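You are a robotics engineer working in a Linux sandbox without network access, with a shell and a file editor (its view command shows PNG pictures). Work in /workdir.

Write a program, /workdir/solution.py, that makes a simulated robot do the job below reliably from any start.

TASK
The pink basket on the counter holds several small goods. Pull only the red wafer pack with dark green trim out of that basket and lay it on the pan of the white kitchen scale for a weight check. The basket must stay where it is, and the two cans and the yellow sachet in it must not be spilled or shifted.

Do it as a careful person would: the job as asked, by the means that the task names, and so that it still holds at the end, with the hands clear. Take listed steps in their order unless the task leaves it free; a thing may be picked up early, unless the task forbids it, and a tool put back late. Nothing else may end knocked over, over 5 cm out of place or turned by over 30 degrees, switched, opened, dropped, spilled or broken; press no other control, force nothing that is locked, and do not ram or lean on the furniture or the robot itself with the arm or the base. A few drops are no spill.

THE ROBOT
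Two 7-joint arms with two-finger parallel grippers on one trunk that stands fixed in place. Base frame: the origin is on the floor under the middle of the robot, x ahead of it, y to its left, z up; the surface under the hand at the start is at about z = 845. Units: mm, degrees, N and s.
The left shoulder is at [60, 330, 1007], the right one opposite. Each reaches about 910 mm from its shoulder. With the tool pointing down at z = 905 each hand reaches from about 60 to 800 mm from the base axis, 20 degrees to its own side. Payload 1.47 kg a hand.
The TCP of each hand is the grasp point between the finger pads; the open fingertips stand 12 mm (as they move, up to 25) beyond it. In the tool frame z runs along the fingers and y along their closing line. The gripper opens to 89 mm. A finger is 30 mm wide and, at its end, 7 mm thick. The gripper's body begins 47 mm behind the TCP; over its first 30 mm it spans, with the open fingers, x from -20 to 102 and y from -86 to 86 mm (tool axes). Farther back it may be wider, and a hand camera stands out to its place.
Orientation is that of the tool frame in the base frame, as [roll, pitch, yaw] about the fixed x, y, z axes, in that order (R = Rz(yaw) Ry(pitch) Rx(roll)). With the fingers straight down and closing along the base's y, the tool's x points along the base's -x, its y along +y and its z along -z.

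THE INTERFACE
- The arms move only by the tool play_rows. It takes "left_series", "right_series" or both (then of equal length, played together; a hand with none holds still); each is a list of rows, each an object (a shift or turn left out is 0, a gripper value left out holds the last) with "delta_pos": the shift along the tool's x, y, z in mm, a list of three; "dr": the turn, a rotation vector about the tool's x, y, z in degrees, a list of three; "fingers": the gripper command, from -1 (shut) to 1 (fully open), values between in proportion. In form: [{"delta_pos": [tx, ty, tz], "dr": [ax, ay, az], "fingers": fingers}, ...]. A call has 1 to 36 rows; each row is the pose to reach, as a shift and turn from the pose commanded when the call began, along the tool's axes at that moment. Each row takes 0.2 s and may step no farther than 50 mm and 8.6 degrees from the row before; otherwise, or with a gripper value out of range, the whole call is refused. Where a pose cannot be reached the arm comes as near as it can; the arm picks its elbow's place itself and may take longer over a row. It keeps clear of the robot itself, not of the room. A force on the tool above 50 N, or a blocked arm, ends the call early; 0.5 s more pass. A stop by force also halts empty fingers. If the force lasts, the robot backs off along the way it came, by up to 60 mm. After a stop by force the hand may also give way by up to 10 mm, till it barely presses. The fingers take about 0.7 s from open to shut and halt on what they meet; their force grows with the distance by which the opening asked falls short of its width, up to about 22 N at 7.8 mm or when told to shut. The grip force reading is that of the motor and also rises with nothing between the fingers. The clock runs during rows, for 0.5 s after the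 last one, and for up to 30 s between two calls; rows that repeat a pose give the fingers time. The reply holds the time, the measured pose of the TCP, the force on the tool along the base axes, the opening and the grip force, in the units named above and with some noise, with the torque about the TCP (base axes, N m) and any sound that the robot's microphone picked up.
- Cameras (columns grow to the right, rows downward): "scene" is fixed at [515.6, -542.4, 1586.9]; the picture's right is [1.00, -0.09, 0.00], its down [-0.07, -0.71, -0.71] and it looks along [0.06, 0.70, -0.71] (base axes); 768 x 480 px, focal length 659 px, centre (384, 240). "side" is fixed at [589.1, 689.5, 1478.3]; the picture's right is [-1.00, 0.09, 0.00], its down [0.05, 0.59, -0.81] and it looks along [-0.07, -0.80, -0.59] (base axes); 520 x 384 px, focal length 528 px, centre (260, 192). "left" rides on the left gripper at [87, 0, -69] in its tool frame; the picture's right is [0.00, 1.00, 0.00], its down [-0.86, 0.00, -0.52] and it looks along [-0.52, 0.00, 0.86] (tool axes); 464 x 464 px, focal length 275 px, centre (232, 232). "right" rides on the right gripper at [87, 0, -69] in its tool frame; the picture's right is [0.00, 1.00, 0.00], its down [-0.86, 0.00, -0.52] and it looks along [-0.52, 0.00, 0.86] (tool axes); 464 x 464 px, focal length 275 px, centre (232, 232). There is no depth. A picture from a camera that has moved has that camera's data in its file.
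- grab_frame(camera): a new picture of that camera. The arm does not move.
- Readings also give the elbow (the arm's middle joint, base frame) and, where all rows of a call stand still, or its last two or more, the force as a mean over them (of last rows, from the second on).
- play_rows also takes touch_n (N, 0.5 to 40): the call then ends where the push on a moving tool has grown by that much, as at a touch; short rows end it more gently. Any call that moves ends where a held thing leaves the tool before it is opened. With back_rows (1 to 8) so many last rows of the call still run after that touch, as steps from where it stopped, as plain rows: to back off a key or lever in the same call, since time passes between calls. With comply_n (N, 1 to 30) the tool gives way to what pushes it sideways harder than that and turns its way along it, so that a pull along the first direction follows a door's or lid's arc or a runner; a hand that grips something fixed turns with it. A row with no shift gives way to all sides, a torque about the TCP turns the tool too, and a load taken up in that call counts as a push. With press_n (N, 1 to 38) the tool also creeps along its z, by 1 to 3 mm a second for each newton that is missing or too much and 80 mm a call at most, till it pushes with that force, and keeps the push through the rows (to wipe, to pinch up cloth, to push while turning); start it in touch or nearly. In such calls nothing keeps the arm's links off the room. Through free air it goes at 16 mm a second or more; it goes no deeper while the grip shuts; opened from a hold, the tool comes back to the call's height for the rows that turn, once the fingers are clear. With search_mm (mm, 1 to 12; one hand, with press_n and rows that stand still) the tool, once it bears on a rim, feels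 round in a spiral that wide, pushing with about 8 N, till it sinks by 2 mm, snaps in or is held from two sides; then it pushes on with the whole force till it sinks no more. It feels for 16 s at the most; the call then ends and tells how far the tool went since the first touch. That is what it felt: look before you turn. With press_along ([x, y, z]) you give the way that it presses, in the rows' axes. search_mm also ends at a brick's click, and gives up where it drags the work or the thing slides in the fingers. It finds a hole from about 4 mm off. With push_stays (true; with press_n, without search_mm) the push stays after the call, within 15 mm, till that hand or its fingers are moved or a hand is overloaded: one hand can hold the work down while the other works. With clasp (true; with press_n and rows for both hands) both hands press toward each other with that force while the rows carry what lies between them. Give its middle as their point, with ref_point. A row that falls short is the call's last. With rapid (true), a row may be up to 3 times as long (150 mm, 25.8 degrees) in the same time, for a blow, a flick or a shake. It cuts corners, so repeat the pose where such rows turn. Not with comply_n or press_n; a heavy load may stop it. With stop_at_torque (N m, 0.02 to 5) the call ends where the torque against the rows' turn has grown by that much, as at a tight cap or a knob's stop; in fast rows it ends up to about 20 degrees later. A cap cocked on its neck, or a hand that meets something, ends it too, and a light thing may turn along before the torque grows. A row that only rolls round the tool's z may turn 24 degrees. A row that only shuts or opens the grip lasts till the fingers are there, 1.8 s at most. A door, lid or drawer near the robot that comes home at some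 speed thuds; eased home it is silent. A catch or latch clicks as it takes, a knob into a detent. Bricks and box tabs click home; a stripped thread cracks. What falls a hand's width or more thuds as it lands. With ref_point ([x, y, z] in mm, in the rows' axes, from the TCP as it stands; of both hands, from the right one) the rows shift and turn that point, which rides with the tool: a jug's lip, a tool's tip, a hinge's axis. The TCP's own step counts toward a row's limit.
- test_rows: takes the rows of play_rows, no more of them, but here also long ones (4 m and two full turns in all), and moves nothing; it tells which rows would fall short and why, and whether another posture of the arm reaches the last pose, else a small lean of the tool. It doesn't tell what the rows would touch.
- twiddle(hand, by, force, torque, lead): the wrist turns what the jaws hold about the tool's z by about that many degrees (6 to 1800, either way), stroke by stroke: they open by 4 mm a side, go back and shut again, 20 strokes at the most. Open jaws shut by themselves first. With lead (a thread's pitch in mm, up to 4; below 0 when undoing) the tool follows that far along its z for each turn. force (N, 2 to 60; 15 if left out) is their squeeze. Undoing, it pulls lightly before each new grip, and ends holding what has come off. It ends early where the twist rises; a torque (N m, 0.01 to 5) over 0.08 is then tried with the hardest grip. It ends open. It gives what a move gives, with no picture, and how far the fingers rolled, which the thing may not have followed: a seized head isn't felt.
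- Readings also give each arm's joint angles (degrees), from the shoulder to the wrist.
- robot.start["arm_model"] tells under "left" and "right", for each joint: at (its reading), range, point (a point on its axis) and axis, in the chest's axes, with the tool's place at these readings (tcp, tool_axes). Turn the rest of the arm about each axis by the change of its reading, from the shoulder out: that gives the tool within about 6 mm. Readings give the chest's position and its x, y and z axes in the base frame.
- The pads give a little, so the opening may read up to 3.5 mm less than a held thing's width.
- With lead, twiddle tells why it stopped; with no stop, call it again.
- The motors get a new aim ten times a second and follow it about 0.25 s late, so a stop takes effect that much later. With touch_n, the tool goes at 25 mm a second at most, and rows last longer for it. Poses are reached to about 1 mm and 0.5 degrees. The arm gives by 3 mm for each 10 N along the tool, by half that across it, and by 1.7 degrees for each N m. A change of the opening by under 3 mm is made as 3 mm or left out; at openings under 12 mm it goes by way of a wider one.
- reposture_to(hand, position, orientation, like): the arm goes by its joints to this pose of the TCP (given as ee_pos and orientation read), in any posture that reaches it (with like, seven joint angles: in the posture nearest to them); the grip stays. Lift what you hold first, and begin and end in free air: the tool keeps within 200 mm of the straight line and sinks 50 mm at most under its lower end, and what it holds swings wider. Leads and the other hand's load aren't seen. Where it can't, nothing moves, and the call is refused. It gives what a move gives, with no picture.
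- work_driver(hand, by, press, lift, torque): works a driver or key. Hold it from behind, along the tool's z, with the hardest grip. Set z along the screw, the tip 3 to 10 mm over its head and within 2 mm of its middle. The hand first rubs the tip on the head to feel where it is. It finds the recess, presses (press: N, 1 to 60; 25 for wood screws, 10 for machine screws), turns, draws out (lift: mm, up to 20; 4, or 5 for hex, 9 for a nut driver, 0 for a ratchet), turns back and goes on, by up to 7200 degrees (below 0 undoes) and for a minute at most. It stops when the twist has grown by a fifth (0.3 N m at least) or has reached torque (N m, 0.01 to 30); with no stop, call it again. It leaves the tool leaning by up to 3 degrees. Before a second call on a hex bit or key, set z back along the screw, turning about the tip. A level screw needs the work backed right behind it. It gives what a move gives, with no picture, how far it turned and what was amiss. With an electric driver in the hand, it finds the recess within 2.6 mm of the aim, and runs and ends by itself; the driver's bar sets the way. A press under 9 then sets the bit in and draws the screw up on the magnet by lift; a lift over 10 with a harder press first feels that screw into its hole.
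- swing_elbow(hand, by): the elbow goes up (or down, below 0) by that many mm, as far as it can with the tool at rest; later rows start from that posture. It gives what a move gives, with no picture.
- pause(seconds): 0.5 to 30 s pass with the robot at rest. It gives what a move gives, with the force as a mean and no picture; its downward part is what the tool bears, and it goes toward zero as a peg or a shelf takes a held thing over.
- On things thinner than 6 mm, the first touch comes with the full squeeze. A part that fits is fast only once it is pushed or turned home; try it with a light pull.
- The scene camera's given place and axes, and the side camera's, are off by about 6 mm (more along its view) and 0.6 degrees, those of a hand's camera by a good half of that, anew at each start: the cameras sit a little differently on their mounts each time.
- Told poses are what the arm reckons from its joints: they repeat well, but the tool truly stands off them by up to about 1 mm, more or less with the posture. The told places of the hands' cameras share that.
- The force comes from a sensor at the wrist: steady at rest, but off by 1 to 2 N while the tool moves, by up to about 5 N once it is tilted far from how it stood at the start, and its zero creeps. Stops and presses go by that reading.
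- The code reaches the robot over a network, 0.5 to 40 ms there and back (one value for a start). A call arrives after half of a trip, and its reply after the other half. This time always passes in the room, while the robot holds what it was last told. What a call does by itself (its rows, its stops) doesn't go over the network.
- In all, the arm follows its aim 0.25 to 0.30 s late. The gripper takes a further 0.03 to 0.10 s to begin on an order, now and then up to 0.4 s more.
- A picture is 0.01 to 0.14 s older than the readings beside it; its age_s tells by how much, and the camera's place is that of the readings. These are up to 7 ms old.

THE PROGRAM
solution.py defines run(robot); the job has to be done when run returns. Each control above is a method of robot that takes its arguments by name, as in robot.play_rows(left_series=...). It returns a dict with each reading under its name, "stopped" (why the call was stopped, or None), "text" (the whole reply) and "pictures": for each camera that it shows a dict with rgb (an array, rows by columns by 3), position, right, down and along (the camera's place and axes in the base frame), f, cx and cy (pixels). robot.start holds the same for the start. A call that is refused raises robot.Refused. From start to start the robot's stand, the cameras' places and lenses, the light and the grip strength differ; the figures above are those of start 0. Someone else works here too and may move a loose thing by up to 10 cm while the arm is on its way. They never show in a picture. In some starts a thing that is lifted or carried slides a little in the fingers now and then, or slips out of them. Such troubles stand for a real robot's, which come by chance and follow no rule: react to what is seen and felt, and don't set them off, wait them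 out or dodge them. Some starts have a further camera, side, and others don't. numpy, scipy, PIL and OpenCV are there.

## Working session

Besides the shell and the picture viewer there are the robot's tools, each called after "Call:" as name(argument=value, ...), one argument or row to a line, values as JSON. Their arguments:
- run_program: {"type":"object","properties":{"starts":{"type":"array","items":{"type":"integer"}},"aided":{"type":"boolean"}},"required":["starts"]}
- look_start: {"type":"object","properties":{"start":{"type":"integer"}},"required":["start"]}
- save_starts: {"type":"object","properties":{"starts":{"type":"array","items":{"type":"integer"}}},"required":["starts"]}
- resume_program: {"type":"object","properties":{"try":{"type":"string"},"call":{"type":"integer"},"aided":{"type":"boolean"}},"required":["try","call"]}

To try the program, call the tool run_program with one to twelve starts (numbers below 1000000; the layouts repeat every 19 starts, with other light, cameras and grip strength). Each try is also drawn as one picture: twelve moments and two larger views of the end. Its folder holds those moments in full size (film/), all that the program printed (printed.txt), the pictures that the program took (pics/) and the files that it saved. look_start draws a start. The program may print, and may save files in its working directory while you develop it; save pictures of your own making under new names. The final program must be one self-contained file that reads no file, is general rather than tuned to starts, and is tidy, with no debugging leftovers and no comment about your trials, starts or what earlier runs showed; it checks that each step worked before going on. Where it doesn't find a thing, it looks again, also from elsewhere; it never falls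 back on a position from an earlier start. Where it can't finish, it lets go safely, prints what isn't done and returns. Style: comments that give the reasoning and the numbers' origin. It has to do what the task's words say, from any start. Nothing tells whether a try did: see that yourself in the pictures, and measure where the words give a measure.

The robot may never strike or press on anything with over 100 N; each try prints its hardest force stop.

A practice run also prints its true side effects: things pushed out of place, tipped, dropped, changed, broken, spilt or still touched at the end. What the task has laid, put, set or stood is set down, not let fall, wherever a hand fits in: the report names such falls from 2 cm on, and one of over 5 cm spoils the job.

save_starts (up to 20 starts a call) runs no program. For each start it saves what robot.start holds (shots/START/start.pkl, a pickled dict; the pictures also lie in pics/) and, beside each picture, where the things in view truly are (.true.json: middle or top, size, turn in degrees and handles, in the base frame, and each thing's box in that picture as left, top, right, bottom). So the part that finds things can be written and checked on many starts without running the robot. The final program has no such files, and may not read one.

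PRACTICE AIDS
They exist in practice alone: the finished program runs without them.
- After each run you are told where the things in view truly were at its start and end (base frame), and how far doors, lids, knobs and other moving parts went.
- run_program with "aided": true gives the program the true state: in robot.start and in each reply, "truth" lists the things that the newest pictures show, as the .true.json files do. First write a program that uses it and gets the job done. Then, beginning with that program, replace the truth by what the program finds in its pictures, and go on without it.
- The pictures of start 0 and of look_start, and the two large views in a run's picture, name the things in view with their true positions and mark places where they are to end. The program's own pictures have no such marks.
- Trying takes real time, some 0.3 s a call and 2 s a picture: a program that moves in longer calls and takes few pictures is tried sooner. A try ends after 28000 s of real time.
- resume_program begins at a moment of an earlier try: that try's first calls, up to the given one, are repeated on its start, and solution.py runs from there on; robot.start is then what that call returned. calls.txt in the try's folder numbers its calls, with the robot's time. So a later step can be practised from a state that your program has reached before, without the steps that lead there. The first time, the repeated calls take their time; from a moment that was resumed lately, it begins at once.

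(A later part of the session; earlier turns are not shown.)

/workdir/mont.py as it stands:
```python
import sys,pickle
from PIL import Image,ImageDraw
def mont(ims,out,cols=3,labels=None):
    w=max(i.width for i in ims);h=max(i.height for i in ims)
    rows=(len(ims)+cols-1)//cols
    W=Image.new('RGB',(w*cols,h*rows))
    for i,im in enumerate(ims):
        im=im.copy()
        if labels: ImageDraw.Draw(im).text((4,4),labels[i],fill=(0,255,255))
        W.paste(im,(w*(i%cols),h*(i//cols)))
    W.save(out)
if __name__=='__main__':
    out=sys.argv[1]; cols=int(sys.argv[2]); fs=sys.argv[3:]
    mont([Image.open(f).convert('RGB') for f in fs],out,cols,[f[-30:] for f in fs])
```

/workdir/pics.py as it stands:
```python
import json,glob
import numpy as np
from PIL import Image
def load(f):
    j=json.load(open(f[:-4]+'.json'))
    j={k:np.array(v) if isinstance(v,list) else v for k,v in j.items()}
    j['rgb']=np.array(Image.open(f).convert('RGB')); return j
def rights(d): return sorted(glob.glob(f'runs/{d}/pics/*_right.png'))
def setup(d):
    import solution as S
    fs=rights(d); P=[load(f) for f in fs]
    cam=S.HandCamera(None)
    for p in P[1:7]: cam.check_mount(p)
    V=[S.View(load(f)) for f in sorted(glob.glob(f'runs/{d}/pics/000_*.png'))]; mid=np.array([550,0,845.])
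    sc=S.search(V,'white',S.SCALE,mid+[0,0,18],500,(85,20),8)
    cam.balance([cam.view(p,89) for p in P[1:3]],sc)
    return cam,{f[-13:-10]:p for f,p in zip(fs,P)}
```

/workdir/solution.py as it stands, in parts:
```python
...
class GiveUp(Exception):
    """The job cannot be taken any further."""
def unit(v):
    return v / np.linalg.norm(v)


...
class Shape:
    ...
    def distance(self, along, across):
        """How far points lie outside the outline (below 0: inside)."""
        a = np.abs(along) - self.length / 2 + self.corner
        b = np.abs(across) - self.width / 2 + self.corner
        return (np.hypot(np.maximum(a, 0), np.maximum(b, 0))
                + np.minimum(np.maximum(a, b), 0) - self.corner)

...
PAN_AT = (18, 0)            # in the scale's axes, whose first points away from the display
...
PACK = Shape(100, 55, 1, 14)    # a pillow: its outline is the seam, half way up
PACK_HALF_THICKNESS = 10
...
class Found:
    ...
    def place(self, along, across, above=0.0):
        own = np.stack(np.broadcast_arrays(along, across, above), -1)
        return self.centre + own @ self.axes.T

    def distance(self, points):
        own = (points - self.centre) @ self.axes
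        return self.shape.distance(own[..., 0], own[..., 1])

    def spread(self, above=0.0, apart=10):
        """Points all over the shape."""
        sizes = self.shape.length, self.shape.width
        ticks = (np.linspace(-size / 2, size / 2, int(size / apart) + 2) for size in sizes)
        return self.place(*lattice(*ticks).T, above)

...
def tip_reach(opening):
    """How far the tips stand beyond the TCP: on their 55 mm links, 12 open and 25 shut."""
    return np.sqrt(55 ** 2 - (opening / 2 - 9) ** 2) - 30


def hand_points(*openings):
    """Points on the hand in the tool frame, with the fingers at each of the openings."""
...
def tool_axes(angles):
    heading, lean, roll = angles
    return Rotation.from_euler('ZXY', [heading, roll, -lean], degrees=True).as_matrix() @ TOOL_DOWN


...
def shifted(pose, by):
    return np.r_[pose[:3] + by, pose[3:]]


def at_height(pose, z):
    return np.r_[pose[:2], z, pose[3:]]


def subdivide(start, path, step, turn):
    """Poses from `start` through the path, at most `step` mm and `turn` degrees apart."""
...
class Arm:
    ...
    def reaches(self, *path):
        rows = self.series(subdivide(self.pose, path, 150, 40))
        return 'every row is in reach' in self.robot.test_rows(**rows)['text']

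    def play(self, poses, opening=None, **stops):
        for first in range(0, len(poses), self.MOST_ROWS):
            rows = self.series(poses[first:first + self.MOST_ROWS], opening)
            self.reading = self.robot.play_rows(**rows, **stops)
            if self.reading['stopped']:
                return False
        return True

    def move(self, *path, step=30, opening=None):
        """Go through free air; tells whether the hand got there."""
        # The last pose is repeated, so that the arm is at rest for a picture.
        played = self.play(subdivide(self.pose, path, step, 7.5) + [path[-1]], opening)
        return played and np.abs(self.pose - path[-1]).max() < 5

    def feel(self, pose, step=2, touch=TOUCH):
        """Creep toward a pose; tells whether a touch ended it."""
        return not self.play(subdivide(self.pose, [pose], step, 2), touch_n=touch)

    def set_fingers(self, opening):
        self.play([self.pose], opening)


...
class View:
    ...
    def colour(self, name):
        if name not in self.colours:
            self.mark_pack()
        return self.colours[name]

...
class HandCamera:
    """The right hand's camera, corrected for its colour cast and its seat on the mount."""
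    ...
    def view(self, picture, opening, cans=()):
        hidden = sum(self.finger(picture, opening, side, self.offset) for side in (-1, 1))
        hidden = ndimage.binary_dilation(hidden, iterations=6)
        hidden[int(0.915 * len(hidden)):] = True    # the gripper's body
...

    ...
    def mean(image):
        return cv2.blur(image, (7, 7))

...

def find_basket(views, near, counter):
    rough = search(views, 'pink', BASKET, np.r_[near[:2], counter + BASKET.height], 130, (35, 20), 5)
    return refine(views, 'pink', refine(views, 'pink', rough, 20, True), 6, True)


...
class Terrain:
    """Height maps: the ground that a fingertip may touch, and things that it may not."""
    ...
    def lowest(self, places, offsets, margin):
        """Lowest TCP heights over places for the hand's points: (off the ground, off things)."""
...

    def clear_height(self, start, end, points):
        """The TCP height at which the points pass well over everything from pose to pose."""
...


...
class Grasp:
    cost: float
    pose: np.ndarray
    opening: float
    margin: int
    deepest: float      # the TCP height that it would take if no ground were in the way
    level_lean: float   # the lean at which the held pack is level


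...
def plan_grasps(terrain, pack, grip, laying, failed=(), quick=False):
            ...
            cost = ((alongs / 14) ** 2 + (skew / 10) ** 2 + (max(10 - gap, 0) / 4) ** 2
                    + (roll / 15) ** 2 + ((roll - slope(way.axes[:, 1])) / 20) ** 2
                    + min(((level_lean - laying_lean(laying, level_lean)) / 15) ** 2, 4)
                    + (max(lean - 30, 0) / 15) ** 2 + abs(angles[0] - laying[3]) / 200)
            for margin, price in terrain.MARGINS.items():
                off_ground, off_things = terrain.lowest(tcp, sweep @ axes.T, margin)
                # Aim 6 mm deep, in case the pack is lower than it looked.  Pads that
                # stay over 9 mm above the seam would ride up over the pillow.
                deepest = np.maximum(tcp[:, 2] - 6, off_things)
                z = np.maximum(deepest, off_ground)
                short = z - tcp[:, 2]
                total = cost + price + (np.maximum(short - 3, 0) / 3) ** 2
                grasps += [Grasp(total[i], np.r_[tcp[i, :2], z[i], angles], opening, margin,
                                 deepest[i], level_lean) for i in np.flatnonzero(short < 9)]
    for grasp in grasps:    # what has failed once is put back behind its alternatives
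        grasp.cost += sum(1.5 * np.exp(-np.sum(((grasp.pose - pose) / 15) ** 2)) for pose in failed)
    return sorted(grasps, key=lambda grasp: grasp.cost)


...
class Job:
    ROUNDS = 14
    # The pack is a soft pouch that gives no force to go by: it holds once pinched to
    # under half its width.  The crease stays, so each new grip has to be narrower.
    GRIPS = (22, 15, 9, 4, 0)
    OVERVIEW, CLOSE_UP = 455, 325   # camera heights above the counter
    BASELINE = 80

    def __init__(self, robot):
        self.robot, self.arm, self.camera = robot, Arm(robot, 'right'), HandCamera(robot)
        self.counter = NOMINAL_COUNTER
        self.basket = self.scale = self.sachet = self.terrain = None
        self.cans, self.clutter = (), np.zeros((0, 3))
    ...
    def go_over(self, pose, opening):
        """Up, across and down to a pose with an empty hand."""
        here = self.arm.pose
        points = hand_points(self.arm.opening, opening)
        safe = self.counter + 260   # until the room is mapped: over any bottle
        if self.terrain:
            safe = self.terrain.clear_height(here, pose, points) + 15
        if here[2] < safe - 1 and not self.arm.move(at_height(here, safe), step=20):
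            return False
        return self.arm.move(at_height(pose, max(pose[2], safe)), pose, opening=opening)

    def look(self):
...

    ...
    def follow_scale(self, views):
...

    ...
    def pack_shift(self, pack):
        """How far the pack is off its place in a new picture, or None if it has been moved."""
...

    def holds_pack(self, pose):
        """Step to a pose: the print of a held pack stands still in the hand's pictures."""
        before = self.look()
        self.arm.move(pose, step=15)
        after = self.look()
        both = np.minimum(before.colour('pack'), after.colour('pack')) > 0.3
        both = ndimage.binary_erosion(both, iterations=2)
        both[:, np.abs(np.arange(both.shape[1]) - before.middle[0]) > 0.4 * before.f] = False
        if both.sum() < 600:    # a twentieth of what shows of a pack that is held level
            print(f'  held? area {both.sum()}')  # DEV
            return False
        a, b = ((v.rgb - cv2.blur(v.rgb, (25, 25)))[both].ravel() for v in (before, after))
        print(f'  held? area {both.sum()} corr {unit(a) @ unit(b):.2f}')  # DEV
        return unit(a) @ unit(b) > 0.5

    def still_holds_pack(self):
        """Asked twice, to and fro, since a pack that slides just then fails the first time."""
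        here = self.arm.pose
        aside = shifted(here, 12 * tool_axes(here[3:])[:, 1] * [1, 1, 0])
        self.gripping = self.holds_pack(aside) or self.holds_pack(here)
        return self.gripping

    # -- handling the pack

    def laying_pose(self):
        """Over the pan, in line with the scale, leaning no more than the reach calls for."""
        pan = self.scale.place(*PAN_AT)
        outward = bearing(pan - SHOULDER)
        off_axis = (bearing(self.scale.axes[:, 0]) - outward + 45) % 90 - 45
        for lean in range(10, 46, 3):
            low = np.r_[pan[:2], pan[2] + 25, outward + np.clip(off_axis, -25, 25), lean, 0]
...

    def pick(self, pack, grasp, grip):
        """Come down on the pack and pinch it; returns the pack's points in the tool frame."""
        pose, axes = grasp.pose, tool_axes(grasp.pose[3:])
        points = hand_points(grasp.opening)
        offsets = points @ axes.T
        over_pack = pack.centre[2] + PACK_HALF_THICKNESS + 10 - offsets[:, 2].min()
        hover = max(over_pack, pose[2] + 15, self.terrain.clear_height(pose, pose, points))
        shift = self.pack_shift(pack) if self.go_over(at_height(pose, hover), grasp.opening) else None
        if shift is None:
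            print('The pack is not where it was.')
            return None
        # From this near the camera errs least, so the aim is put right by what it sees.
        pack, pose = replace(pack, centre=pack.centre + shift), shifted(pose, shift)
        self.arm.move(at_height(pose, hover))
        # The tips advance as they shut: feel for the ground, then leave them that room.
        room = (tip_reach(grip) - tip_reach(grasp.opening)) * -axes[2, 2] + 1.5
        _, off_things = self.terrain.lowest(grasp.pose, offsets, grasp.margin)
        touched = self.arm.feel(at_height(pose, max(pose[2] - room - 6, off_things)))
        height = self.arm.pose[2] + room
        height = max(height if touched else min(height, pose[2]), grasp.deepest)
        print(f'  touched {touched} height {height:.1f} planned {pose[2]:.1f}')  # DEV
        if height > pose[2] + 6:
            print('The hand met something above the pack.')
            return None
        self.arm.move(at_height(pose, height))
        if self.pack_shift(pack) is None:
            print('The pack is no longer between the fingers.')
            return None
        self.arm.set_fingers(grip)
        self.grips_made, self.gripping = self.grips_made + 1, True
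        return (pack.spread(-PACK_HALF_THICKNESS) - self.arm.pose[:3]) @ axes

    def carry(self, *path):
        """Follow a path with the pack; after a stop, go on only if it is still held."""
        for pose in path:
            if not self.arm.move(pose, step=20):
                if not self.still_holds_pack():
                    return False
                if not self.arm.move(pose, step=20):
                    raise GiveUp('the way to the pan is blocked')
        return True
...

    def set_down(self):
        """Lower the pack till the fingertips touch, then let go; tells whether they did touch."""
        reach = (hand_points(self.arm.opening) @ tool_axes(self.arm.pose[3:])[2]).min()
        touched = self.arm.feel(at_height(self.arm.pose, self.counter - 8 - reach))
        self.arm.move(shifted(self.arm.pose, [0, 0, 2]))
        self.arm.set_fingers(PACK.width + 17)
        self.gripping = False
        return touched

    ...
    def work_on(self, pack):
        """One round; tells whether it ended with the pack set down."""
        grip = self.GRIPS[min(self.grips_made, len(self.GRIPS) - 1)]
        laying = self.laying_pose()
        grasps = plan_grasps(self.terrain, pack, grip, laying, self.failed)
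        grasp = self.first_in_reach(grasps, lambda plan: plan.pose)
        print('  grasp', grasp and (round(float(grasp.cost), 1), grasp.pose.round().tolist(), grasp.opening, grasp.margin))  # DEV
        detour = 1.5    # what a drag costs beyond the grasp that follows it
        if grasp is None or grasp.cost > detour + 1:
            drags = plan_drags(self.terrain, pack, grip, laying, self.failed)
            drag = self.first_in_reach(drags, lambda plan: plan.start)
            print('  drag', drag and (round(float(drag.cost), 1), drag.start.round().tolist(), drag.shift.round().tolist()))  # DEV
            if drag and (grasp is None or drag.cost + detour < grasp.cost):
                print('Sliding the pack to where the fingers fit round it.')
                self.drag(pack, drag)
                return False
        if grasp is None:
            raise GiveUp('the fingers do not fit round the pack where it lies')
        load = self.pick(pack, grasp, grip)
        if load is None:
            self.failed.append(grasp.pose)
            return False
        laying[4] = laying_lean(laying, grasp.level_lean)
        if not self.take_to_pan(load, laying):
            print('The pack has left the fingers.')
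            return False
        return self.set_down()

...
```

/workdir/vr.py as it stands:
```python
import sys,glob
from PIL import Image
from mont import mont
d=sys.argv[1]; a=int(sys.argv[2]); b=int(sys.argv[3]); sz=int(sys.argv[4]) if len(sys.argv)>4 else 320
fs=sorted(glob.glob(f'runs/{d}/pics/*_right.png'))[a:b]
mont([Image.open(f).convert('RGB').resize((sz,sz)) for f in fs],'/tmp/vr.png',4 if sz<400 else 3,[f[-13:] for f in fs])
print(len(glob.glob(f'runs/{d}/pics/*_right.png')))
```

```bash
cd /workdir && python3 vr.py 014_start15 9 40 256; cat runs/014_start15/calls.txt | tail -75 | awk '{printf "%s:%s:%s ", $1,$2,substr($4,1,4)}'
```

```text
36
62:88.8:play 63:89.8:play 64:89.9:grab 65:90.9:play 66:90.9:grab 67:93.0:play 68:93.1:grab 69:94.1:play 70:94.1:grab 71:94.5:grab 72:95.5:play 73:95.5:grab 74:99.2:play 75:102.6:play 76:102.6:grab 77:104.0:play 78:105.5:play 79:105.6:grab 80:106.6:play 81:106.6:grab 82:107.3:grab 83:108.3:play 84:108.4:grab 85:108.8:test 86:111.1:play 87:111.2:test 88:111.2:test 89:113.0:play 90:113.0:grab 91:114.8:play 92:114.8:grab 93:121.1:test 94:123.5:play 95:123.5:grab 96:125.2:play 97:125.3:grab 98:129.1:test 99:130.7:play 100:130.7:grab 101:132.5:play 102:132.5:grab 103:136.2:test 104:136.2:test 105:136.2:test 106:136.2:test 107:138.0:test 108:141.0:play 109:141.0:grab 110:142.3:play 111:145.3:play 112:146.3:play 113:146.3:grab 114:148.5:play 115:150.5:play 116:150.5:grab 117:151.5:play 118:151.6:grab 119:155.3:play 120:158.6:play 121:158.6:grab 122:159.7:play 123:159.7:grab 124:160.9:play 125:160.9:grab 126:162.1:play 127:162.1:grab 128:163.1:play 129:163.2:grab 130:164.4:play 131:172.2:play 132:176.3:play 133:177.2:play 134:178.4:play 135:180.2:play 136:181.2:play 
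```

View /tmp/vr.png

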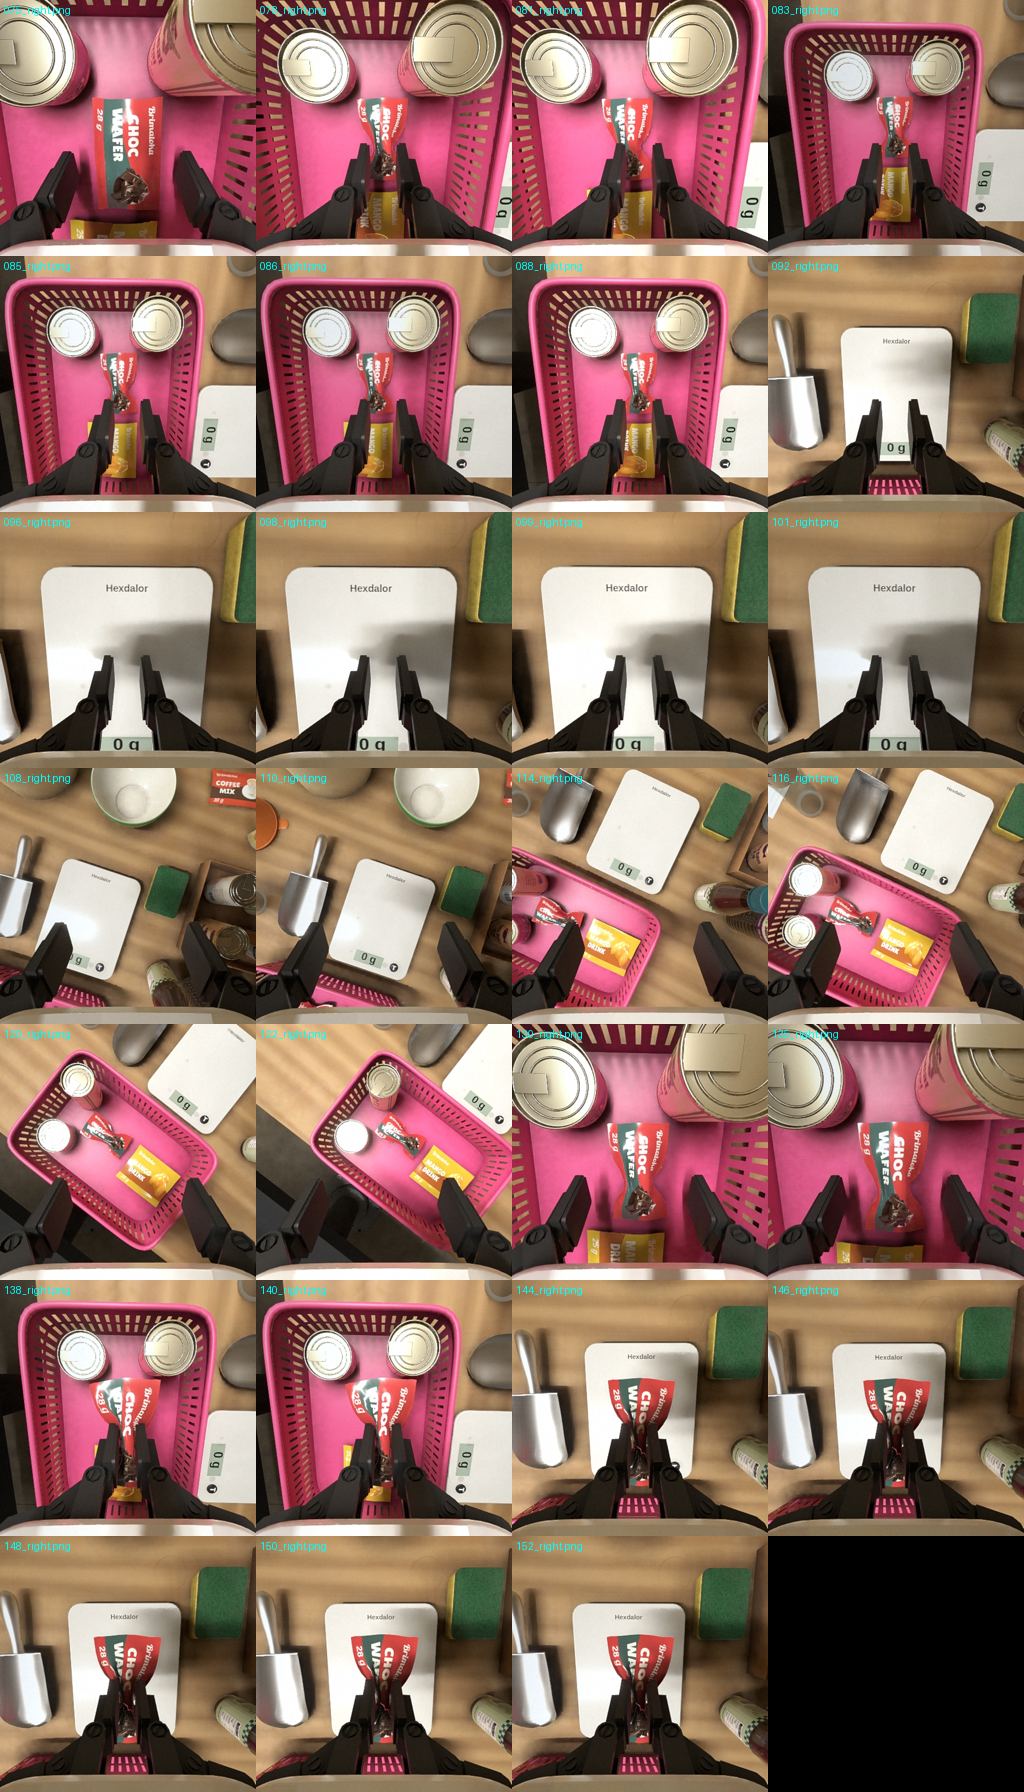

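```bash
cd /workdir && cp solution.py sol_v1.py && python3 - <<'E'
s=open('solution.py').read()
def rep(a,b):
    global s
    assert s.count(a)==1,(s.count(a),a)
    s=s.replace(a,b)
def between(a,b,new):
    global s
    i=s.index(a); j=s.index(b,i)
    s=s[:i]+new+s[j:]
rep("""        played = self.play(subdivide(self.pose, path, step, 7.5) + [path[-1]], opening)
""","""        played = self.play(subdivide(self.pose, path, step, 7.5) + [path[-1]], opening)
        if not played or np.abs(self.pose - path[-1]).max() >= 5: print('  short', (self.pose - path[-1]).round().tolist(), str(self.reading['stopped'])[:90])  # DEV
""")
rep("""    opening: float
    margin: int
    deepest: float      # the TCP height that it would take if no ground were in the way
""","""    opening: float
    deepest: float      # the TCP height that it would take if nothing were in the way
""")
rep("""                deepest = np.maximum(tcp[:, 2] - 6, off_things)
                z = np.maximum(deepest, off_ground)
""","""                deepest = tcp[:, 2] - 6
                z = np.max([deepest, off_ground, off_things], 0)
""")
rep("""np.r_[tcp[i, :2], z[i], angles], opening, margin,
                                 deepest[i], level_lean) for i in np.flatnonzero(short < 9)]""","""np.r_[tcp[i, :2], z[i], angles], opening, deepest[i], level_lean)
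                           for i in np.flatnonzero(short < 9)]""")
rep("grasp.opening, grasp.margin))  # DEV","grasp.opening))  # DEV")
rep("""def find_basket(views, near, counter):""",'''def rides_along(before, after):
    """Whether the pack's print stays put in the picture while the hand steps sideways."""
    own = ndimage.binary_erosion(before.colour('pack') > 0.3, iterations=2)
    own[:, np.abs(np.arange(own.shape[1]) - before.middle[0]) > 0.4 * before.f] = False
    if own.sum() < 600:     # a tenth of what shows of a pack that is held level
        print(f'  held? area {own.sum()}')  # DEV
        return False
    a, b = (view.rgb - cv2.blur(view.rgb, (11, 11)) for view in (before, after))
    shifts = np.arange(-40, 41)
    match = [unit(a[own].ravel()) @ unit(np.roll(b, shift, 1)[own].ravel()) for shift in shifts]
    print(f'  held? area {own.sum()} shift {shifts[np.argmax(match)]} match {max(match):.2f}')  # DEV
    # A 12 mm step shifts whatever lies on the counter by 10 px or more.
    return abs(shifts[np.argmax(match)]) <= 4 and max(match) > 0.4


def find_basket(views, near, counter):''')
between("    def holds_pack(self, pose):","    # -- handling the pack",'''    def holds_pack(self):
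        """Asked twice, since a pack that slides a little just then fails the first time."""
        here = self.arm.pose
        aside = shifted(here, 12 * tool_axes(here[3:])[:, 1] * [1, 1, 0])
        for _ in range(2):
            views = []
            for pose in (aside, here):
                self.arm.move(pose, step=15)
                views.append(self.look())
            if rides_along(*views):
                return True
        self.gripping = False
        return False

''')
between("    def pick(self, pack, grasp, grip):","    def set_down(self):",'''    def pick(self, pack, grasp, grip):
        """Come down on the pack and pinch it; returns the pack's points in the tool frame."""
        pose, axes = grasp.pose, tool_axes(grasp.pose[3:])
        points = hand_points(grasp.opening)
        over_pack = pack.centre[2] + PACK_HALF_THICKNESS + 10 - (points @ axes[2]).min()
        hover = max(over_pack, pose[2] + 15, self.terrain.clear_height(pose, pose, points))
        shift = self.pack_shift(pack) if self.go_over(at_height(pose, hover), grasp.opening) else None
        if shift is None:
            print('The pack is not where it was.')
            return None
        # From this near the camera errs least, so the aim is put right by what it sees.
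        pack, pose = replace(pack, centre=pack.centre + shift), shifted(pose, shift)
        self.arm.move(at_height(pose, hover))
        if self.arm.feel(pose, step=3) and self.arm.pose[2] > pose[2] + 5:
            print('The hand met something above the pack.')
            return None
        if self.pack_shift(pack) is None:
            print('The pack is no longer between the fingers.')
            return None
        # The grip needs the tips within a mm or two of the ground, which is finer than
        # sight.  So they close up, which draws the knuckles in from the walls, feel
        # for it, and rise by as much as they will advance in shutting.
        snug = PACK.width + 4
        self.arm.set_fingers(snug)
        room = (tip_reach(grip) - tip_reach(snug)) * -axes[2, 2] + 0.5
        _, off_things = self.terrain.lowest(grasp.pose, hand_points(snug, grip) @ axes.T, min(Terrain.MARGINS))
        touched = self.arm.feel(at_height(pose, max(pose[2] - room - 7, off_things)), step=1.5)
        height = self.arm.pose[2] + room
        height = max(height if touched else min(height, pose[2]), grasp.deepest, off_things)
        print(f'  touched {touched} height {height:.1f} planned {pose[2]:.1f}')  # DEV
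        self.arm.move(at_height(pose, height))
        self.arm.set_fingers(grip)
        self.grips_made, self.gripping = self.grips_made + 1, True
        return (pack.spread(-PACK_HALF_THICKNESS) - self.arm.pose[:3]) @ axes

    def way_to_pan(self, load, angles):
        """Poses from here to just over the pan, none higher than what lies ahead calls for."""
        here = self.arm.pose
        end = np.r_[self.scale.place(*PAN_AT) - tool_axes(angles) @ load.mean(0), angles]
        # It turns where it was lifted, and so crosses the rim end first.
        way = np.array([here, *subdivide(here, [np.r_[here[:3], angles], end], 30, 30)])
        points = np.vstack([hand_points(self.arm.opening), load + [0, 0, 20]])  # its ends may sag
        clear = [self.terrain.clear_height(a, b, points) for a, b in zip(way, way[1:])]
        way[:, 2] = [max(clear[max(i - 1, 0):]) for i in range(len(way))]
        return way

    def take_to_pan(self, load, angles):
        """Carry the gripped pack to just over the pan; tells whether it is still held."""
        lift, top = [], self.way_to_pan(load, angles)[0]
        if self.basket.distance(top[:3]) > 0:   # it may lie partly under the rim's overhang
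            top = shifted(top, 20 * unit((top[:3] - self.basket.centre) * [1, 1, 0]))
            lift.append(at_height(top, self.arm.pose[2] + 12))
        self.arm.move(*lift, at_height(top, max(top[2], self.arm.pose[2] + 25)), step=15)
        for _ in range(5):
            if not self.holds_pack():
                return False
            self.follow_scale([self.look()])
            # More lean brings the wrist nearer to the shoulder.
            for more in range(0, 21, 4):
                way = self.way_to_pan(load, angles + [0, more, 0])
                if self.arm.reaches(*way):
                    break
            if np.abs(self.arm.pose - way[-1]).max() < 8:
                return True
            self.arm.move(*way, step=20)
        raise GiveUp('the way to the pan is blocked')

''')
rep("""        if not self.take_to_pan(load, laying):""","""        if not self.take_to_pan(load, laying[3:]):""")
rep("GRIPS = (22, 15, 9, 4, 0)","GRIPS = (20, 14, 9, 4, 0)")
open('solution.py','w').write(s)
E
cat > t11.py <<'E'
from solution import *
from pics import *
for d,prs in (('014_start15',[('078','081',22),('083','085',22),('086','088',22),('096','098',22),('138','140',15),('144','146',15),('150','152',15)]),('013_start26',[('034','037',22),('038','040',22),('060','062',15),('070','072',15)]),('013_start28',[('038','041',22),('048','050',22)])):
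    P={f[-13:-10]:load(f) for f in rights(d)}; cam=HandCamera(None)
    for a,b,w in prs: print(d,a,rides_along(cam.view(P[a],w),cam.view(P[b],w)))
E
timeout 200 python3 t11.py | paste - -
```

```text
  held? area 10721 shift 20 match 0.54	014_start15 078 False
  held? area 5752 shift 15 match 0.83	014_start15 083 False
  held? area 6092 shift -15 match 0.82	014_start15 086 False
  held? area 0	014_start15 096 False
  held? area 10956 shift 0 match 0.97	014_start15 138 True
  held? area 7961 shift 1 match 0.82	014_start15 144 True
  held? area 7755 shift 0 match 0.97	014_start15 150 True
  held? area 5589 shift 14 match 0.73	013_start26 034 False
  held? area 6497 shift -15 match 0.69	013_start26 038 False
  held? area 4472 shift -1 match 0.91	013_start26 060 True
  held? area 5432 shift 0 match 0.97	013_start26 070 True
  held? area 21951 shift 0 match 0.78	013_start28 038 True
  held? area 9062 shift 0 match 0.99	013_start28 048 True
```

Call:
resume_program(
  try="008_start23",
  call=4,
)

```text
start 23: the program ran to its end; ended at 125 s after 74 calls; force stops 0; side effects: none; picture: runs/015_start23/film.png
truly, at the start (base frame, mm): wafer pack middle [455.0, 18.0, 859.0], turned -90.0 degrees; kitchen scale pan top [723.0, -50.0, 863.0], turned -90.0 degrees; liver spread can middle [405.0, 110.0, 867.0], turned -90.0 degrees; mango drink sachet middle [455.0, -88.0, 853.0], turned -90.0 degrees; meat loaf can middle [510.0, 113.0, 891.0], turned -90.0 degrees; pink basket middle [455.0, 0.0, 879.0], turned -90.0 degrees; refill bottle cap middle [650.0, 225.0, 1033.0], turned -90.0 degrees; fish sauce cap middle [640.0, -230.0, 1011.0], turned -50.0 degrees; soy sauce cap middle [630.0, -315.0, 1033.0], turned -160.0 degrees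; empty refill bottle middle [650.0, 225.0, 942.0], turned -90.0 degrees; fish sauce bottle middle [640.0, -230.0, 930.0], turned -50.0 degrees; soy sauce bottle middle [630.0, -315.0, 942.0], turned -160.0 degrees; kitchen scale tare button middle [619.0, -105.0, 864.0], slid to -0.0 (shut 0.0, open 2.0); soy sauce cap middle [645.0, -400.0, 1033.0], turned 70.0 degrees; rice scoop middle [720.0, 110.0, 866.0], turned 2.0 degrees; soy sauce bottle middle [645.0, -400.0, 942.0], turned 70.0 degrees
truly, at the end (base frame, mm): wafer pack middle [724.0, -53.0, 872.0]; kitchen scale pan top [723.0, -50.0, 863.0], turned -90.0 degrees; liver spread can middle [405.0, 110.0, 867.0], turned -90.0 degrees; mango drink sachet middle [455.0, -88.0, 853.0], turned -90.0 degrees; meat loaf can middle [510.0, 113.0, 891.0], turned -90.0 degrees; pink basket middle [455.0, 0.0, 879.0], turned -90.0 degrees; fish sauce cap middle [640.0, -230.0, 1011.0], turned -50.0 degrees; kitchen scale tare button middle [619.0, -105.0, 864.0], slid to -0.0 (shut 0.0, open 2.0); kitchen scale middle [705.0, -50.0, 854.0], turned -90.0 degrees; fish sauce bottle middle [640.0, -230.0, 930.0], turned -50.0 degrees; rice scoop middle [720.0, 110.0, 866.0], turned 2.0 degrees; refill bottle cap middle [650.0, 225.0, 1033.0], turned -90.0 degrees; soy sauce cap middle [630.0, -315.0, 1033.0], turned -160.0 degrees; sponge middle [810.0, -185.0, 861.0], turned 0.0 degrees; empty refill bottle middle [650.0, 225.0, 942.0], turned -90.0 degrees; soy sauce bottle middle [630.0, -315.0, 942.0], turned -160.0 degrees
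truly, parts that move: kitchen scale tare button slides from 0 (shut) to 2 (open) mm: -0 at the start, -0 to -0 on the way, -0 at the end; left counter cupboard door turns from 0 (shut) to 108 (open) degrees: 0 at the start, 0 to 0 on the way, 0 at the end
Scores: basket 0.78 scale 0.76 cans [0.86, 0.82] sachet 0.66
Basket at [454.0, 1.0, 915.0], turned 90 degrees; scale at [704.0, -49.0, 865.0], turned -0 degrees.
Wafer pack at [411.0, 20.0, 861.0], turned 90 degrees.
  pitch -1 roll -3 score 0.86
  grasp (2.7, [414.0, 20.0, 881.0, 90.0, 0.0, 10.0], 80)
  drag (0.8, [410.0, 20.0, 884.0, -0.0, 10.0, 0.0], [25.0, 0.0, 0.0])
Sliding the pack to where the fingers fit round it.
Wafer pack at [433.0, 19.0, 858.0], turned 90 degrees.
  pitch 1 roll -2 score 0.87
  grasp (0.5, [433.0, 22.0, 880.0, -90.0, 10.0, 0.0], 80)
  recheck [0.  2.6 0.1] turn 0 score 0.82
  recheck [-0.2 -0.8 -0. ] turn 0 score 0.78
  touched True height 877.1 planned 879.8
  held? area 5349 shift 0 match 0.57
  held? area 5014 shift 0 match 0.99
  short [-0.0, 0.0, -11.0, -0.0, -0.0, 0.0] None
Wafer pack at [726.0, -52.0, 876.0], turned 8 degrees.
  pitch -3 roll 9 score 0.59
Done: the wafer pack lies on the pan of the scale.
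```

```bash
cd /workdir && python3 - <<'E'
s=open('solution.py').read()
a="""        if here[2] < safe - 1 and not self.arm.move(at_height(here, safe), step=20):
            return False
        return self.arm.move(at_height(pose, max(pose[2], safe)), pose, opening=opening)
"""
b="""        for more in (0, 12):    # at full stretch, the hand can only rise by leaning more
            if self.arm.pose[2] < safe - 10:
                self.arm.move(at_height(here, safe) + [0, 0, 0, 0, more, 0], step=20)
        return (self.arm.pose[2] >= safe - 10
                and self.arm.move(at_height(pose, max(pose[2], safe)), pose, opening=opening))
"""
assert a in s
open('solution.py','w').write(s.replace(a,b))
E
for s in 16 18 20 22; do tail -8 runs/007_start$s/calls.txt | awk '{printf "%s:%s ", $1,substr($4,1,4)}'; echo; done
```

```text
29:play 30:play 31:grab 32:play 33:grab 34:play 35:grab 36:grab 
29:play 30:play 31:grab 32:play 33:grab 34:play 35:grab 36:grab 
29:play 30:play 31:grab 32:play 33:grab 34:play 35:grab 36:grab 
29:play 30:play 31:grab 32:play 33:grab 34:play 35:grab 36:grab 
```

Call:
resume_program(
  try="007_start13",
  call=32,
)

```text
start 13: the program ran to its end; ended at 111 s after 64 calls; force stops 0; side effects: none; picture: runs/016_start13/film.png
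truly, at the start (base frame, mm): wafer pack middle [505.0, 18.0, 859.0], turned -90.0 degrees; kitchen scale pan top [773.0, -50.0, 863.0], turned -90.0 degrees; liver spread can middle [455.0, 110.0, 867.0], turned -90.0 degrees; mango drink sachet middle [505.0, -88.0, 853.0], turned -90.0 degrees; meat loaf can middle [560.0, 113.0, 891.0], turned -90.0 degrees; pink basket middle [505.0, 0.0, 879.0], turned -90.0 degrees; refill bottle cap middle [700.0, 225.0, 1033.0], turned -90.0 degrees; fish sauce cap middle [690.0, -230.0, 1011.0], turned -50.0 degrees; soy sauce cap middle [680.0, -315.0, 1033.0], turned -160.0 degrees; empty refill bottle middle [700.0, 225.0, 942.0], turned -90.0 degrees; fish sauce bottle middle [690.0, -230.0, 930.0], turned -50.0 degrees; soy sauce bottle middle [680.0, -315.0, 942.0], turned -160.0 degrees; soy sauce cap middle [695.0, -400.0, 1033.0], turned 70.0 degrees; kitchen scale tare button middle [669.0, -105.0, 864.0], slid to -0.0 (shut 0.0, open 2.0)
truly, at the end (base frame, mm): wafer pack middle [774.0, -52.0, 872.0]; kitchen scale pan top [773.0, -50.0, 863.0], turned -90.0 degrees; liver spread can middle [455.0, 110.0, 867.0], turned -90.0 degrees; mango drink sachet middle [505.0, -88.0, 853.0], turned -90.0 degrees; meat loaf can middle [560.0, 113.0, 891.0], turned -90.0 degrees; pink basket middle [505.0, 0.0, 879.0], turned -90.0 degrees; fish sauce cap middle [690.0, -230.0, 1011.0], turned -50.0 degrees; kitchen scale tare button middle [669.0, -105.0, 864.0], slid to -0.0 (shut 0.0, open 2.0); kitchen scale middle [755.0, -50.0, 854.0], turned -90.0 degrees; fish sauce bottle middle [690.0, -230.0, 930.0], turned -50.0 degrees; rice scoop middle [770.0, 110.0, 866.0], turned 2.0 degrees; refill bottle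 cap middle [700.0, 225.0, 1033.0], turned -90.0 degrees; soy sauce cap middle [680.0, -315.0, 1033.0], turned -160.0 degrees; sponge middle [860.0, -185.0, 861.0], turned 0.0 degrees; empty refill bottle middle [700.0, 225.0, 942.0], turned -90.0 degrees; soy sauce bottle middle [680.0, -315.0, 942.0], turned -160.0 degrees
truly, parts that move: kitchen scale tare button slides from 0 (shut) to 2 (open) mm: -0 at the start, -0 to -0 on the way, -0 at the end; left counter cupboard door turns from 0 (shut) to 108 (open) degrees: 0 at the start, 0 to 0 on the way, 0 at the end
Scores: basket 0.79 scale 0.73 cans [0.84, 0.84] sachet 0.71
Basket at [505.0, -2.0, 914.0], turned 90 degrees; scale at [755.0, -52.0, 864.0], turned -0 degrees.
Wafer pack at [659.0, -42.0, 874.0], turned 8 degrees.
  pitch 1 roll 5 score 0.61
  grasp (0.6, [661.0, -42.0, 894.0, 8.0, 20.0, 0.0], 80)
  recheck [ 1.6 -0.6 -0. ] turn 1 score 0.53
  recheck [2.  1.2 0.1] turn 0 score 0.52
  touched True height 892.5 planned 894.5
  held? area 7376 shift 0 match 0.99
  held? area 7994 shift 0 match 0.99
  short [-2.0, 0.0, -10.0, -0.0, 0.0, -0.0] None
Wafer pack at [775.0, -54.0, 874.0], turned -3 degrees.
  pitch 3 roll 3 score 0.59
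Done: the wafer pack lies on the pan of the scale.
```

Call:
resume_program(
  try="007_start18",
  call=32,
)

```text
start 18: the program ran to its end; ended at 247 s after 145 calls; force stops 0; side effects: none; picture: runs/017_start18/film.png
truly, at the start (base frame, mm): wafer pack middle [505.0, 18.0, 859.0], turned -90.0 degrees; kitchen scale pan top [773.0, -50.0, 863.0], turned -90.0 degrees; liver spread can middle [455.0, 110.0, 867.0], turned -90.0 degrees; mango drink sachet middle [505.0, -88.0, 853.0], turned -90.0 degrees; meat loaf can middle [560.0, 113.0, 891.0], turned -90.0 degrees; pink basket middle [505.0, 0.0, 879.0], turned -90.0 degrees; fish sauce cap middle [690.0, -230.0, 1011.0], turned -50.0 degrees; refill bottle cap middle [700.0, 225.0, 1033.0], turned -90.0 degrees; soy sauce cap middle [680.0, -315.0, 1033.0], turned -160.0 degrees; fish sauce bottle middle [690.0, -230.0, 930.0], turned -50.0 degrees; kitchen scale tare button middle [669.0, -105.0, 864.0], slid to -0.0 (shut 0.0, open 2.0); soy sauce bottle middle [680.0, -315.0, 942.0], turned -160.0 degrees; empty refill bottle middle [700.0, 225.0, 942.0], turned -90.0 degrees; soy sauce cap middle [695.0, -400.0, 1033.0], turned 70.0 degrees
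truly, at the end (base frame, mm): wafer pack middle [770.0, -51.0, 872.0]; kitchen scale pan top [773.0, -50.0, 863.0], turned -90.0 degrees; liver spread can middle [455.0, 110.0, 867.0], turned -90.0 degrees; mango drink sachet middle [505.0, -88.0, 853.0], turned -90.0 degrees; meat loaf can middle [560.0, 113.0, 891.0], turned -90.0 degrees; pink basket middle [505.0, 0.0, 879.0], turned -90.0 degrees; fish sauce cap middle [690.0, -230.0, 1011.0], turned -50.0 degrees; kitchen scale tare button middle [669.0, -105.0, 864.0], slid to -0.0 (shut 0.0, open 2.0); kitchen scale middle [755.0, -50.0, 854.0], turned -90.0 degrees; fish sauce bottle middle [690.0, -230.0, 930.0], turned -50.0 degrees; refill bottle cap middle [700.0, 225.0, 1033.0], turned -90.0 degrees; rice scoop middle [770.0, 110.0, 866.0], turned 2.0 degrees; soy sauce cap middle [680.0, -315.0, 1033.0], turned -160.0 degrees; empty refill bottle middle [700.0, 225.0, 942.0], turned -90.0 degrees; sponge middle [860.0, -185.0, 861.0], turned 0.0 degrees; soy sauce bottle middle [680.0, -315.0, 942.0], turned -160.0 degrees
truly, parts that move: kitchen scale tare button slides from 0 (shut) to 2 (open) mm: -0 at the start, -0 to -0 on the way, -0 at the end; left counter cupboard door turns from 0 (shut) to 108 (open) degrees: 0 at the start, 0 to 0 on the way, 0 at the end
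Scores: basket 0.64 scale 0.75 cans [0.82, 0.79] sachet 0.62
Basket at [506.0, -1.0, 915.0], turned 90 degrees; scale at [755.0, -51.0, 865.0], turned -1 degrees.
Wafer pack at [591.0, -10.0, 893.0], turned 42 degrees.
  pitch 60 roll -17 score 0.70
  grasp (10.8, [571.0, -18.0, 888.0, 1.0, 40.0, 0.0], 80)
  drag (6.4, [576.0, -15.0, 884.0, -81.0, 10.0, 12.0], [-6.0, 24.0, 0.0])
Sliding the pack to where the fingers fit round it.
Wafer pack at [587.0, 7.0, 877.0], turned -134 degrees.
  pitch -50 roll 15 score 0.64
  grasp (13.6, [568.0, -6.0, 882.0, 11.0, 30.0, 0.0], 80)
  drag None
  recheck [-4.8 -6.6 -8.8] turn 7 score 0.58
  recheck [-0.1 -1.  -0.5] turn 10 score 0.49
  touched False height 881.9 planned 881.9
  held? area 2956 shift -15 match 0.78
  held? area 2773 shift -17 match 0.82
The pack has left the fingers.
Wafer pack at [582.0, 6.0, 873.0], turned 62 degrees.
  pitch 28 roll -20 score 0.68
  grasp None
  drag (1.7, [569.0, 1.0, 883.0, -40.0, 10.0, 0.0], [-43.0, 12.0, 0.0])
Sliding the pack to where the fingers fit round it.
Wafer pack at [581.0, 7.0, 868.0], turned 63 degrees.
  pitch 23 roll -26 score 0.84
  grasp None
  drag (1.9, [568.0, 0.0, 885.0, 51.0, 25.0, 0.0], [-43.0, 12.0, 0.0])
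Sliding the pack to where the fingers fit round it.
Wafer pack at [568.0, 11.0, 863.0], turned 56 degrees.
  pitch 10 roll -15 score 0.88
  grasp (6.2, [549.0, -15.0, 881.0, 45.0, 30.0, 0.0], 80)
  drag (1.3, [559.0, 12.0, 886.0, -37.0, 25.0, 12.0], [-30.0, 17.0, 0.0])
Sliding the pack to where the fingers fit round it.
Wafer pack at [544.0, 26.0, 860.0], turned 52 degrees.
  pitch 2 roll -3 score 0.83
  grasp (0.5, [540.0, 22.0, 881.0, 52.0, 20.0, 0.0], 80)
  recheck [0.2 0.4 0. ] turn 1 score 0.90
  recheck [-0.8  0.4 -0. ] turn 1 score 0.84
  touched True height 878.6 planned 880.9
  held? area 7298 shift 0 match 0.97
  held? area 6715 shift 0 match 0.98
  short [-0.0, 0.0, -26.0, 0.0, -0.0, -0.0] None
Wafer pack at [772.0, -52.0, 876.0], turned 7 degrees.
  pitch 1 roll 1 score 0.51
Done: the wafer pack lies on the pan of the scale.
```

```bash
cd /workdir && python3 - <<'E'
import glob
from PIL import Image
from mont import mont
fs=sorted(glob.glob('runs/017_start18/pics/*_right.png'))
print(len(fs),[f[-13:-10] for f in fs])
fs=fs[-32:-8]
mont([Image.open(f).convert('RGB').resize((300,300)) for f in fs],'/tmp/vr.png',6,[f[-13:] for f in fs])
E
```

```text
32 ['044', '047', '050', '054', '058', '060', '078', '080', '088', '092', '100', '102', '104', '106', '110', '112', '127', '129', '143', '145', '160', '162', '170', '173', '181', '183', '184', '189', '191', '192', '202', '204']
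```

View /tmp/vr.png

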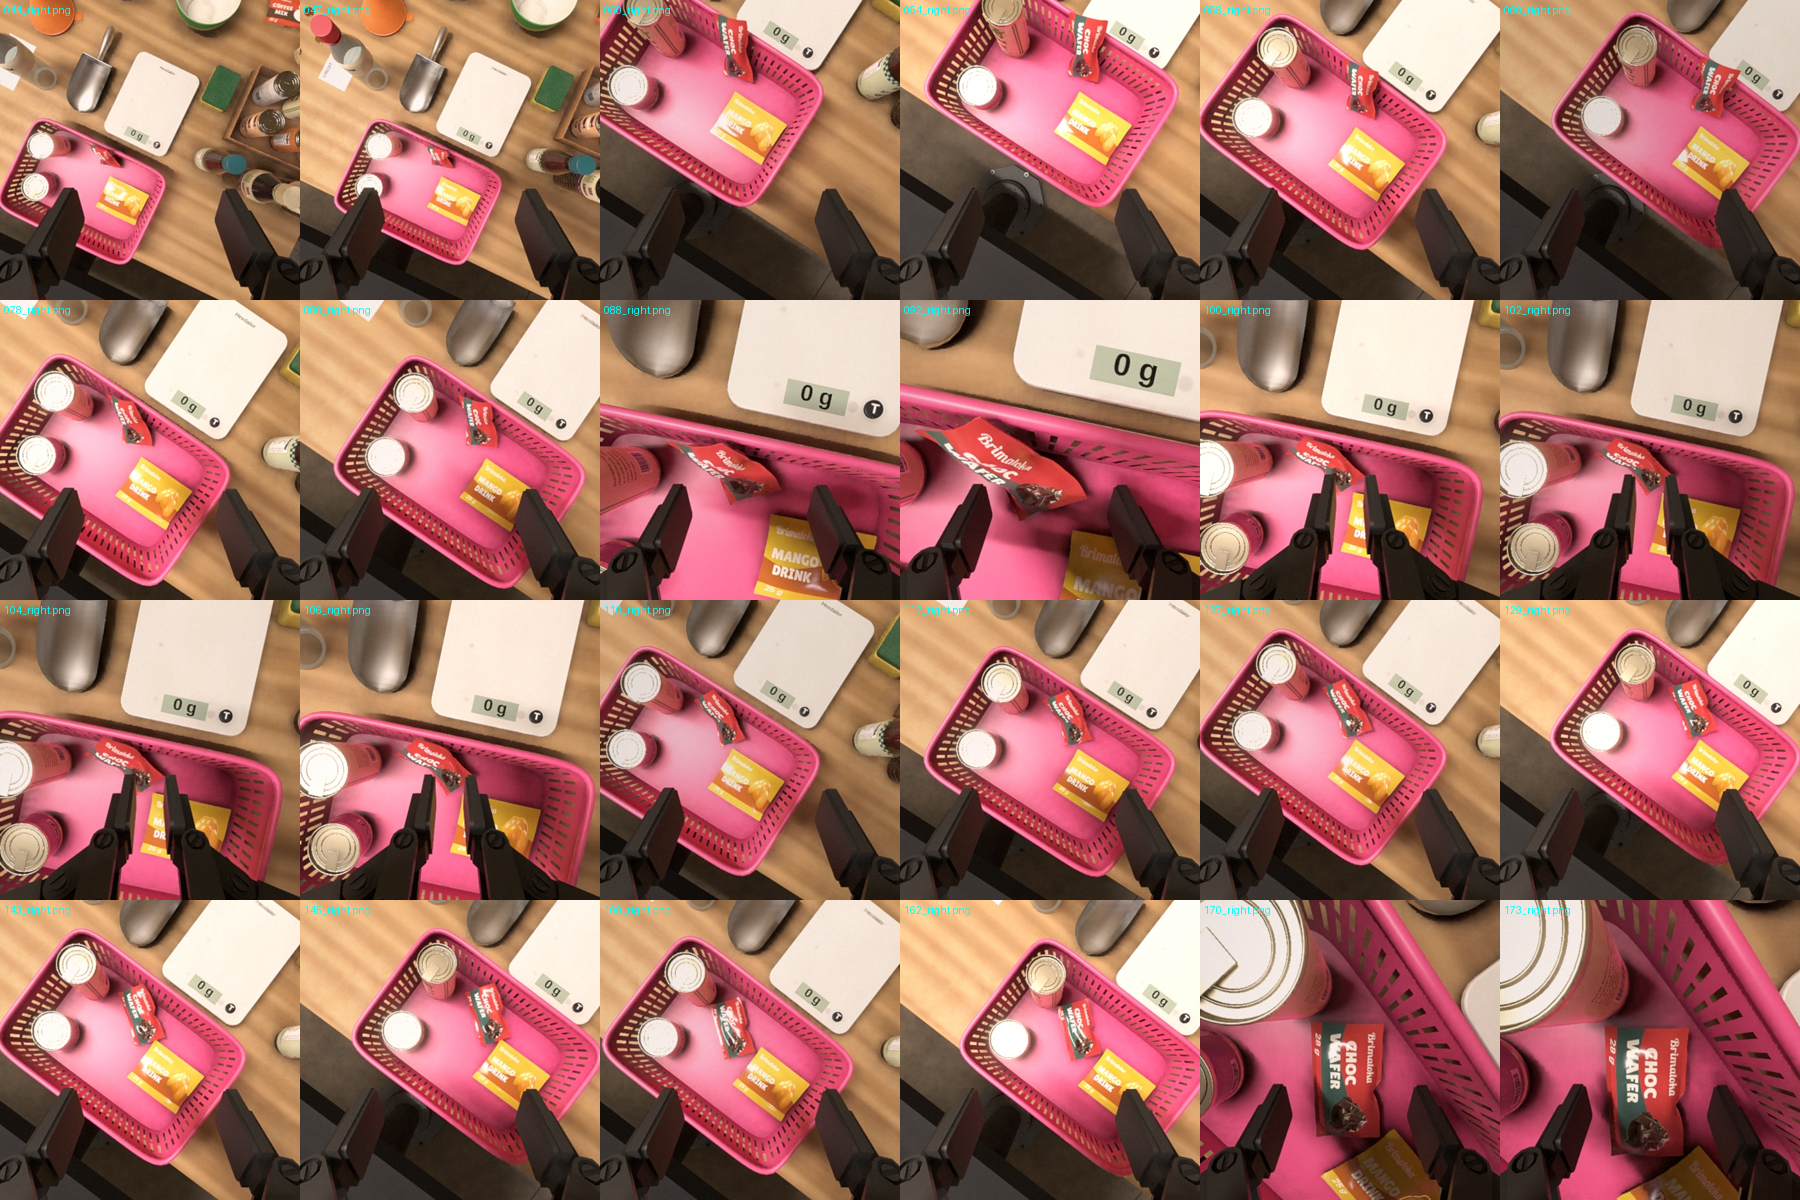

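Call:
resume_program(
  try="007_start20",
  call=32,
)

```text
start 20: the program ran to its end; ended at 102 s after 60 calls; force stops 0; side effects: none; picture: runs/018_start20/film.png
truly, at the start (base frame, mm): wafer pack middle [455.0, 18.0, 859.0], turned -90.0 degrees; kitchen scale pan top [723.0, -50.0, 863.0], turned -90.0 degrees; liver spread can middle [405.0, 110.0, 867.0], turned -90.0 degrees; mango drink sachet middle [455.0, -88.0, 853.0], turned -90.0 degrees; meat loaf can middle [510.0, 113.0, 891.0], turned -90.0 degrees; pink basket middle [455.0, 0.0, 879.0], turned -90.0 degrees; refill bottle cap middle [650.0, 225.0, 1033.0], turned -90.0 degrees; fish sauce cap middle [640.0, -230.0, 1011.0], turned -50.0 degrees; soy sauce cap middle [630.0, -315.0, 1033.0], turned -160.0 degrees; empty refill bottle middle [650.0, 225.0, 942.0], turned -90.0 degrees; fish sauce bottle middle [640.0, -230.0, 930.0], turned -50.0 degrees; kitchen scale tare button middle [619.0, -105.0, 864.0], slid to -0.0 (shut 0.0, open 2.0); soy sauce cap middle [645.0, -400.0, 1033.0], turned 70.0 degrees; soy sauce bottle middle [630.0, -315.0, 942.0], turned -160.0 degrees
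truly, at the end (base frame, mm): wafer pack middle [722.0, -49.0, 872.0]; kitchen scale pan top [723.0, -50.0, 863.0], turned -90.0 degrees; liver spread can middle [405.0, 110.0, 867.0], turned -90.0 degrees; mango drink sachet middle [455.0, -88.0, 853.0], turned -90.0 degrees; meat loaf can middle [510.0, 113.0, 891.0], turned -90.0 degrees; pink basket middle [455.0, 0.0, 879.0], turned -90.0 degrees; fish sauce cap middle [640.0, -230.0, 1011.0], turned -50.0 degrees; kitchen scale tare button middle [619.0, -105.0, 864.0], slid to -0.0 (shut 0.0, open 2.0); kitchen scale middle [705.0, -50.0, 854.0], turned -90.0 degrees; fish sauce bottle middle [640.0, -230.0, 930.0], turned -50.0 degrees; refill bottle cap middle [650.0, 225.0, 1033.0], turned -90.0 degrees; rice scoop middle [720.0, 110.0, 866.0], turned 2.0 degrees; soy sauce cap middle [630.0, -315.0, 1033.0], turned -160.0 degrees; empty refill bottle middle [650.0, 225.0, 942.0], turned -90.0 degrees; sponge middle [810.0, -185.0, 861.0], turned 0.0 degrees; soy sauce bottle middle [630.0, -315.0, 942.0], turned -160.0 degrees
truly, parts that move: kitchen scale tare button slides from 0 (shut) to 2 (open) mm: -0 at the start, -0 to -0 on the way, -0 at the end; left counter cupboard door turns from 0 (shut) to 108 (open) degrees: 0 at the start, 0 to 0 on the way, 0 at the end
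Scores: basket 0.81 scale 0.67 cans [0.84, 0.83] sachet 0.67
Basket at [455.0, 1.0, 914.0], turned 90 degrees; scale at [704.0, -48.0, 864.0], turned 0 degrees.
Wafer pack at [603.0, -20.0, 887.0], turned 35 degrees.
  pitch -22 roll 18 score 0.57
  grasp (1.2, [611.0, -18.0, 898.0, 28.0, 0.0, 10.0], 72)
  recheck [ 1.1  1.2 -0.5] turn 2 score 0.57
  recheck [ 1.4 -0.1 -0.8] turn 1 score 0.52
  touched True height 894.6 planned 898.0
  held? area 7513 shift 0 match 0.93
  held? area 6224 shift 0 match 1.00
Wafer pack at [722.0, -49.0, 874.0], turned -3 degrees.
  pitch 6 roll 4 score 0.49
Done: the wafer pack lies on the pan of the scale.
```

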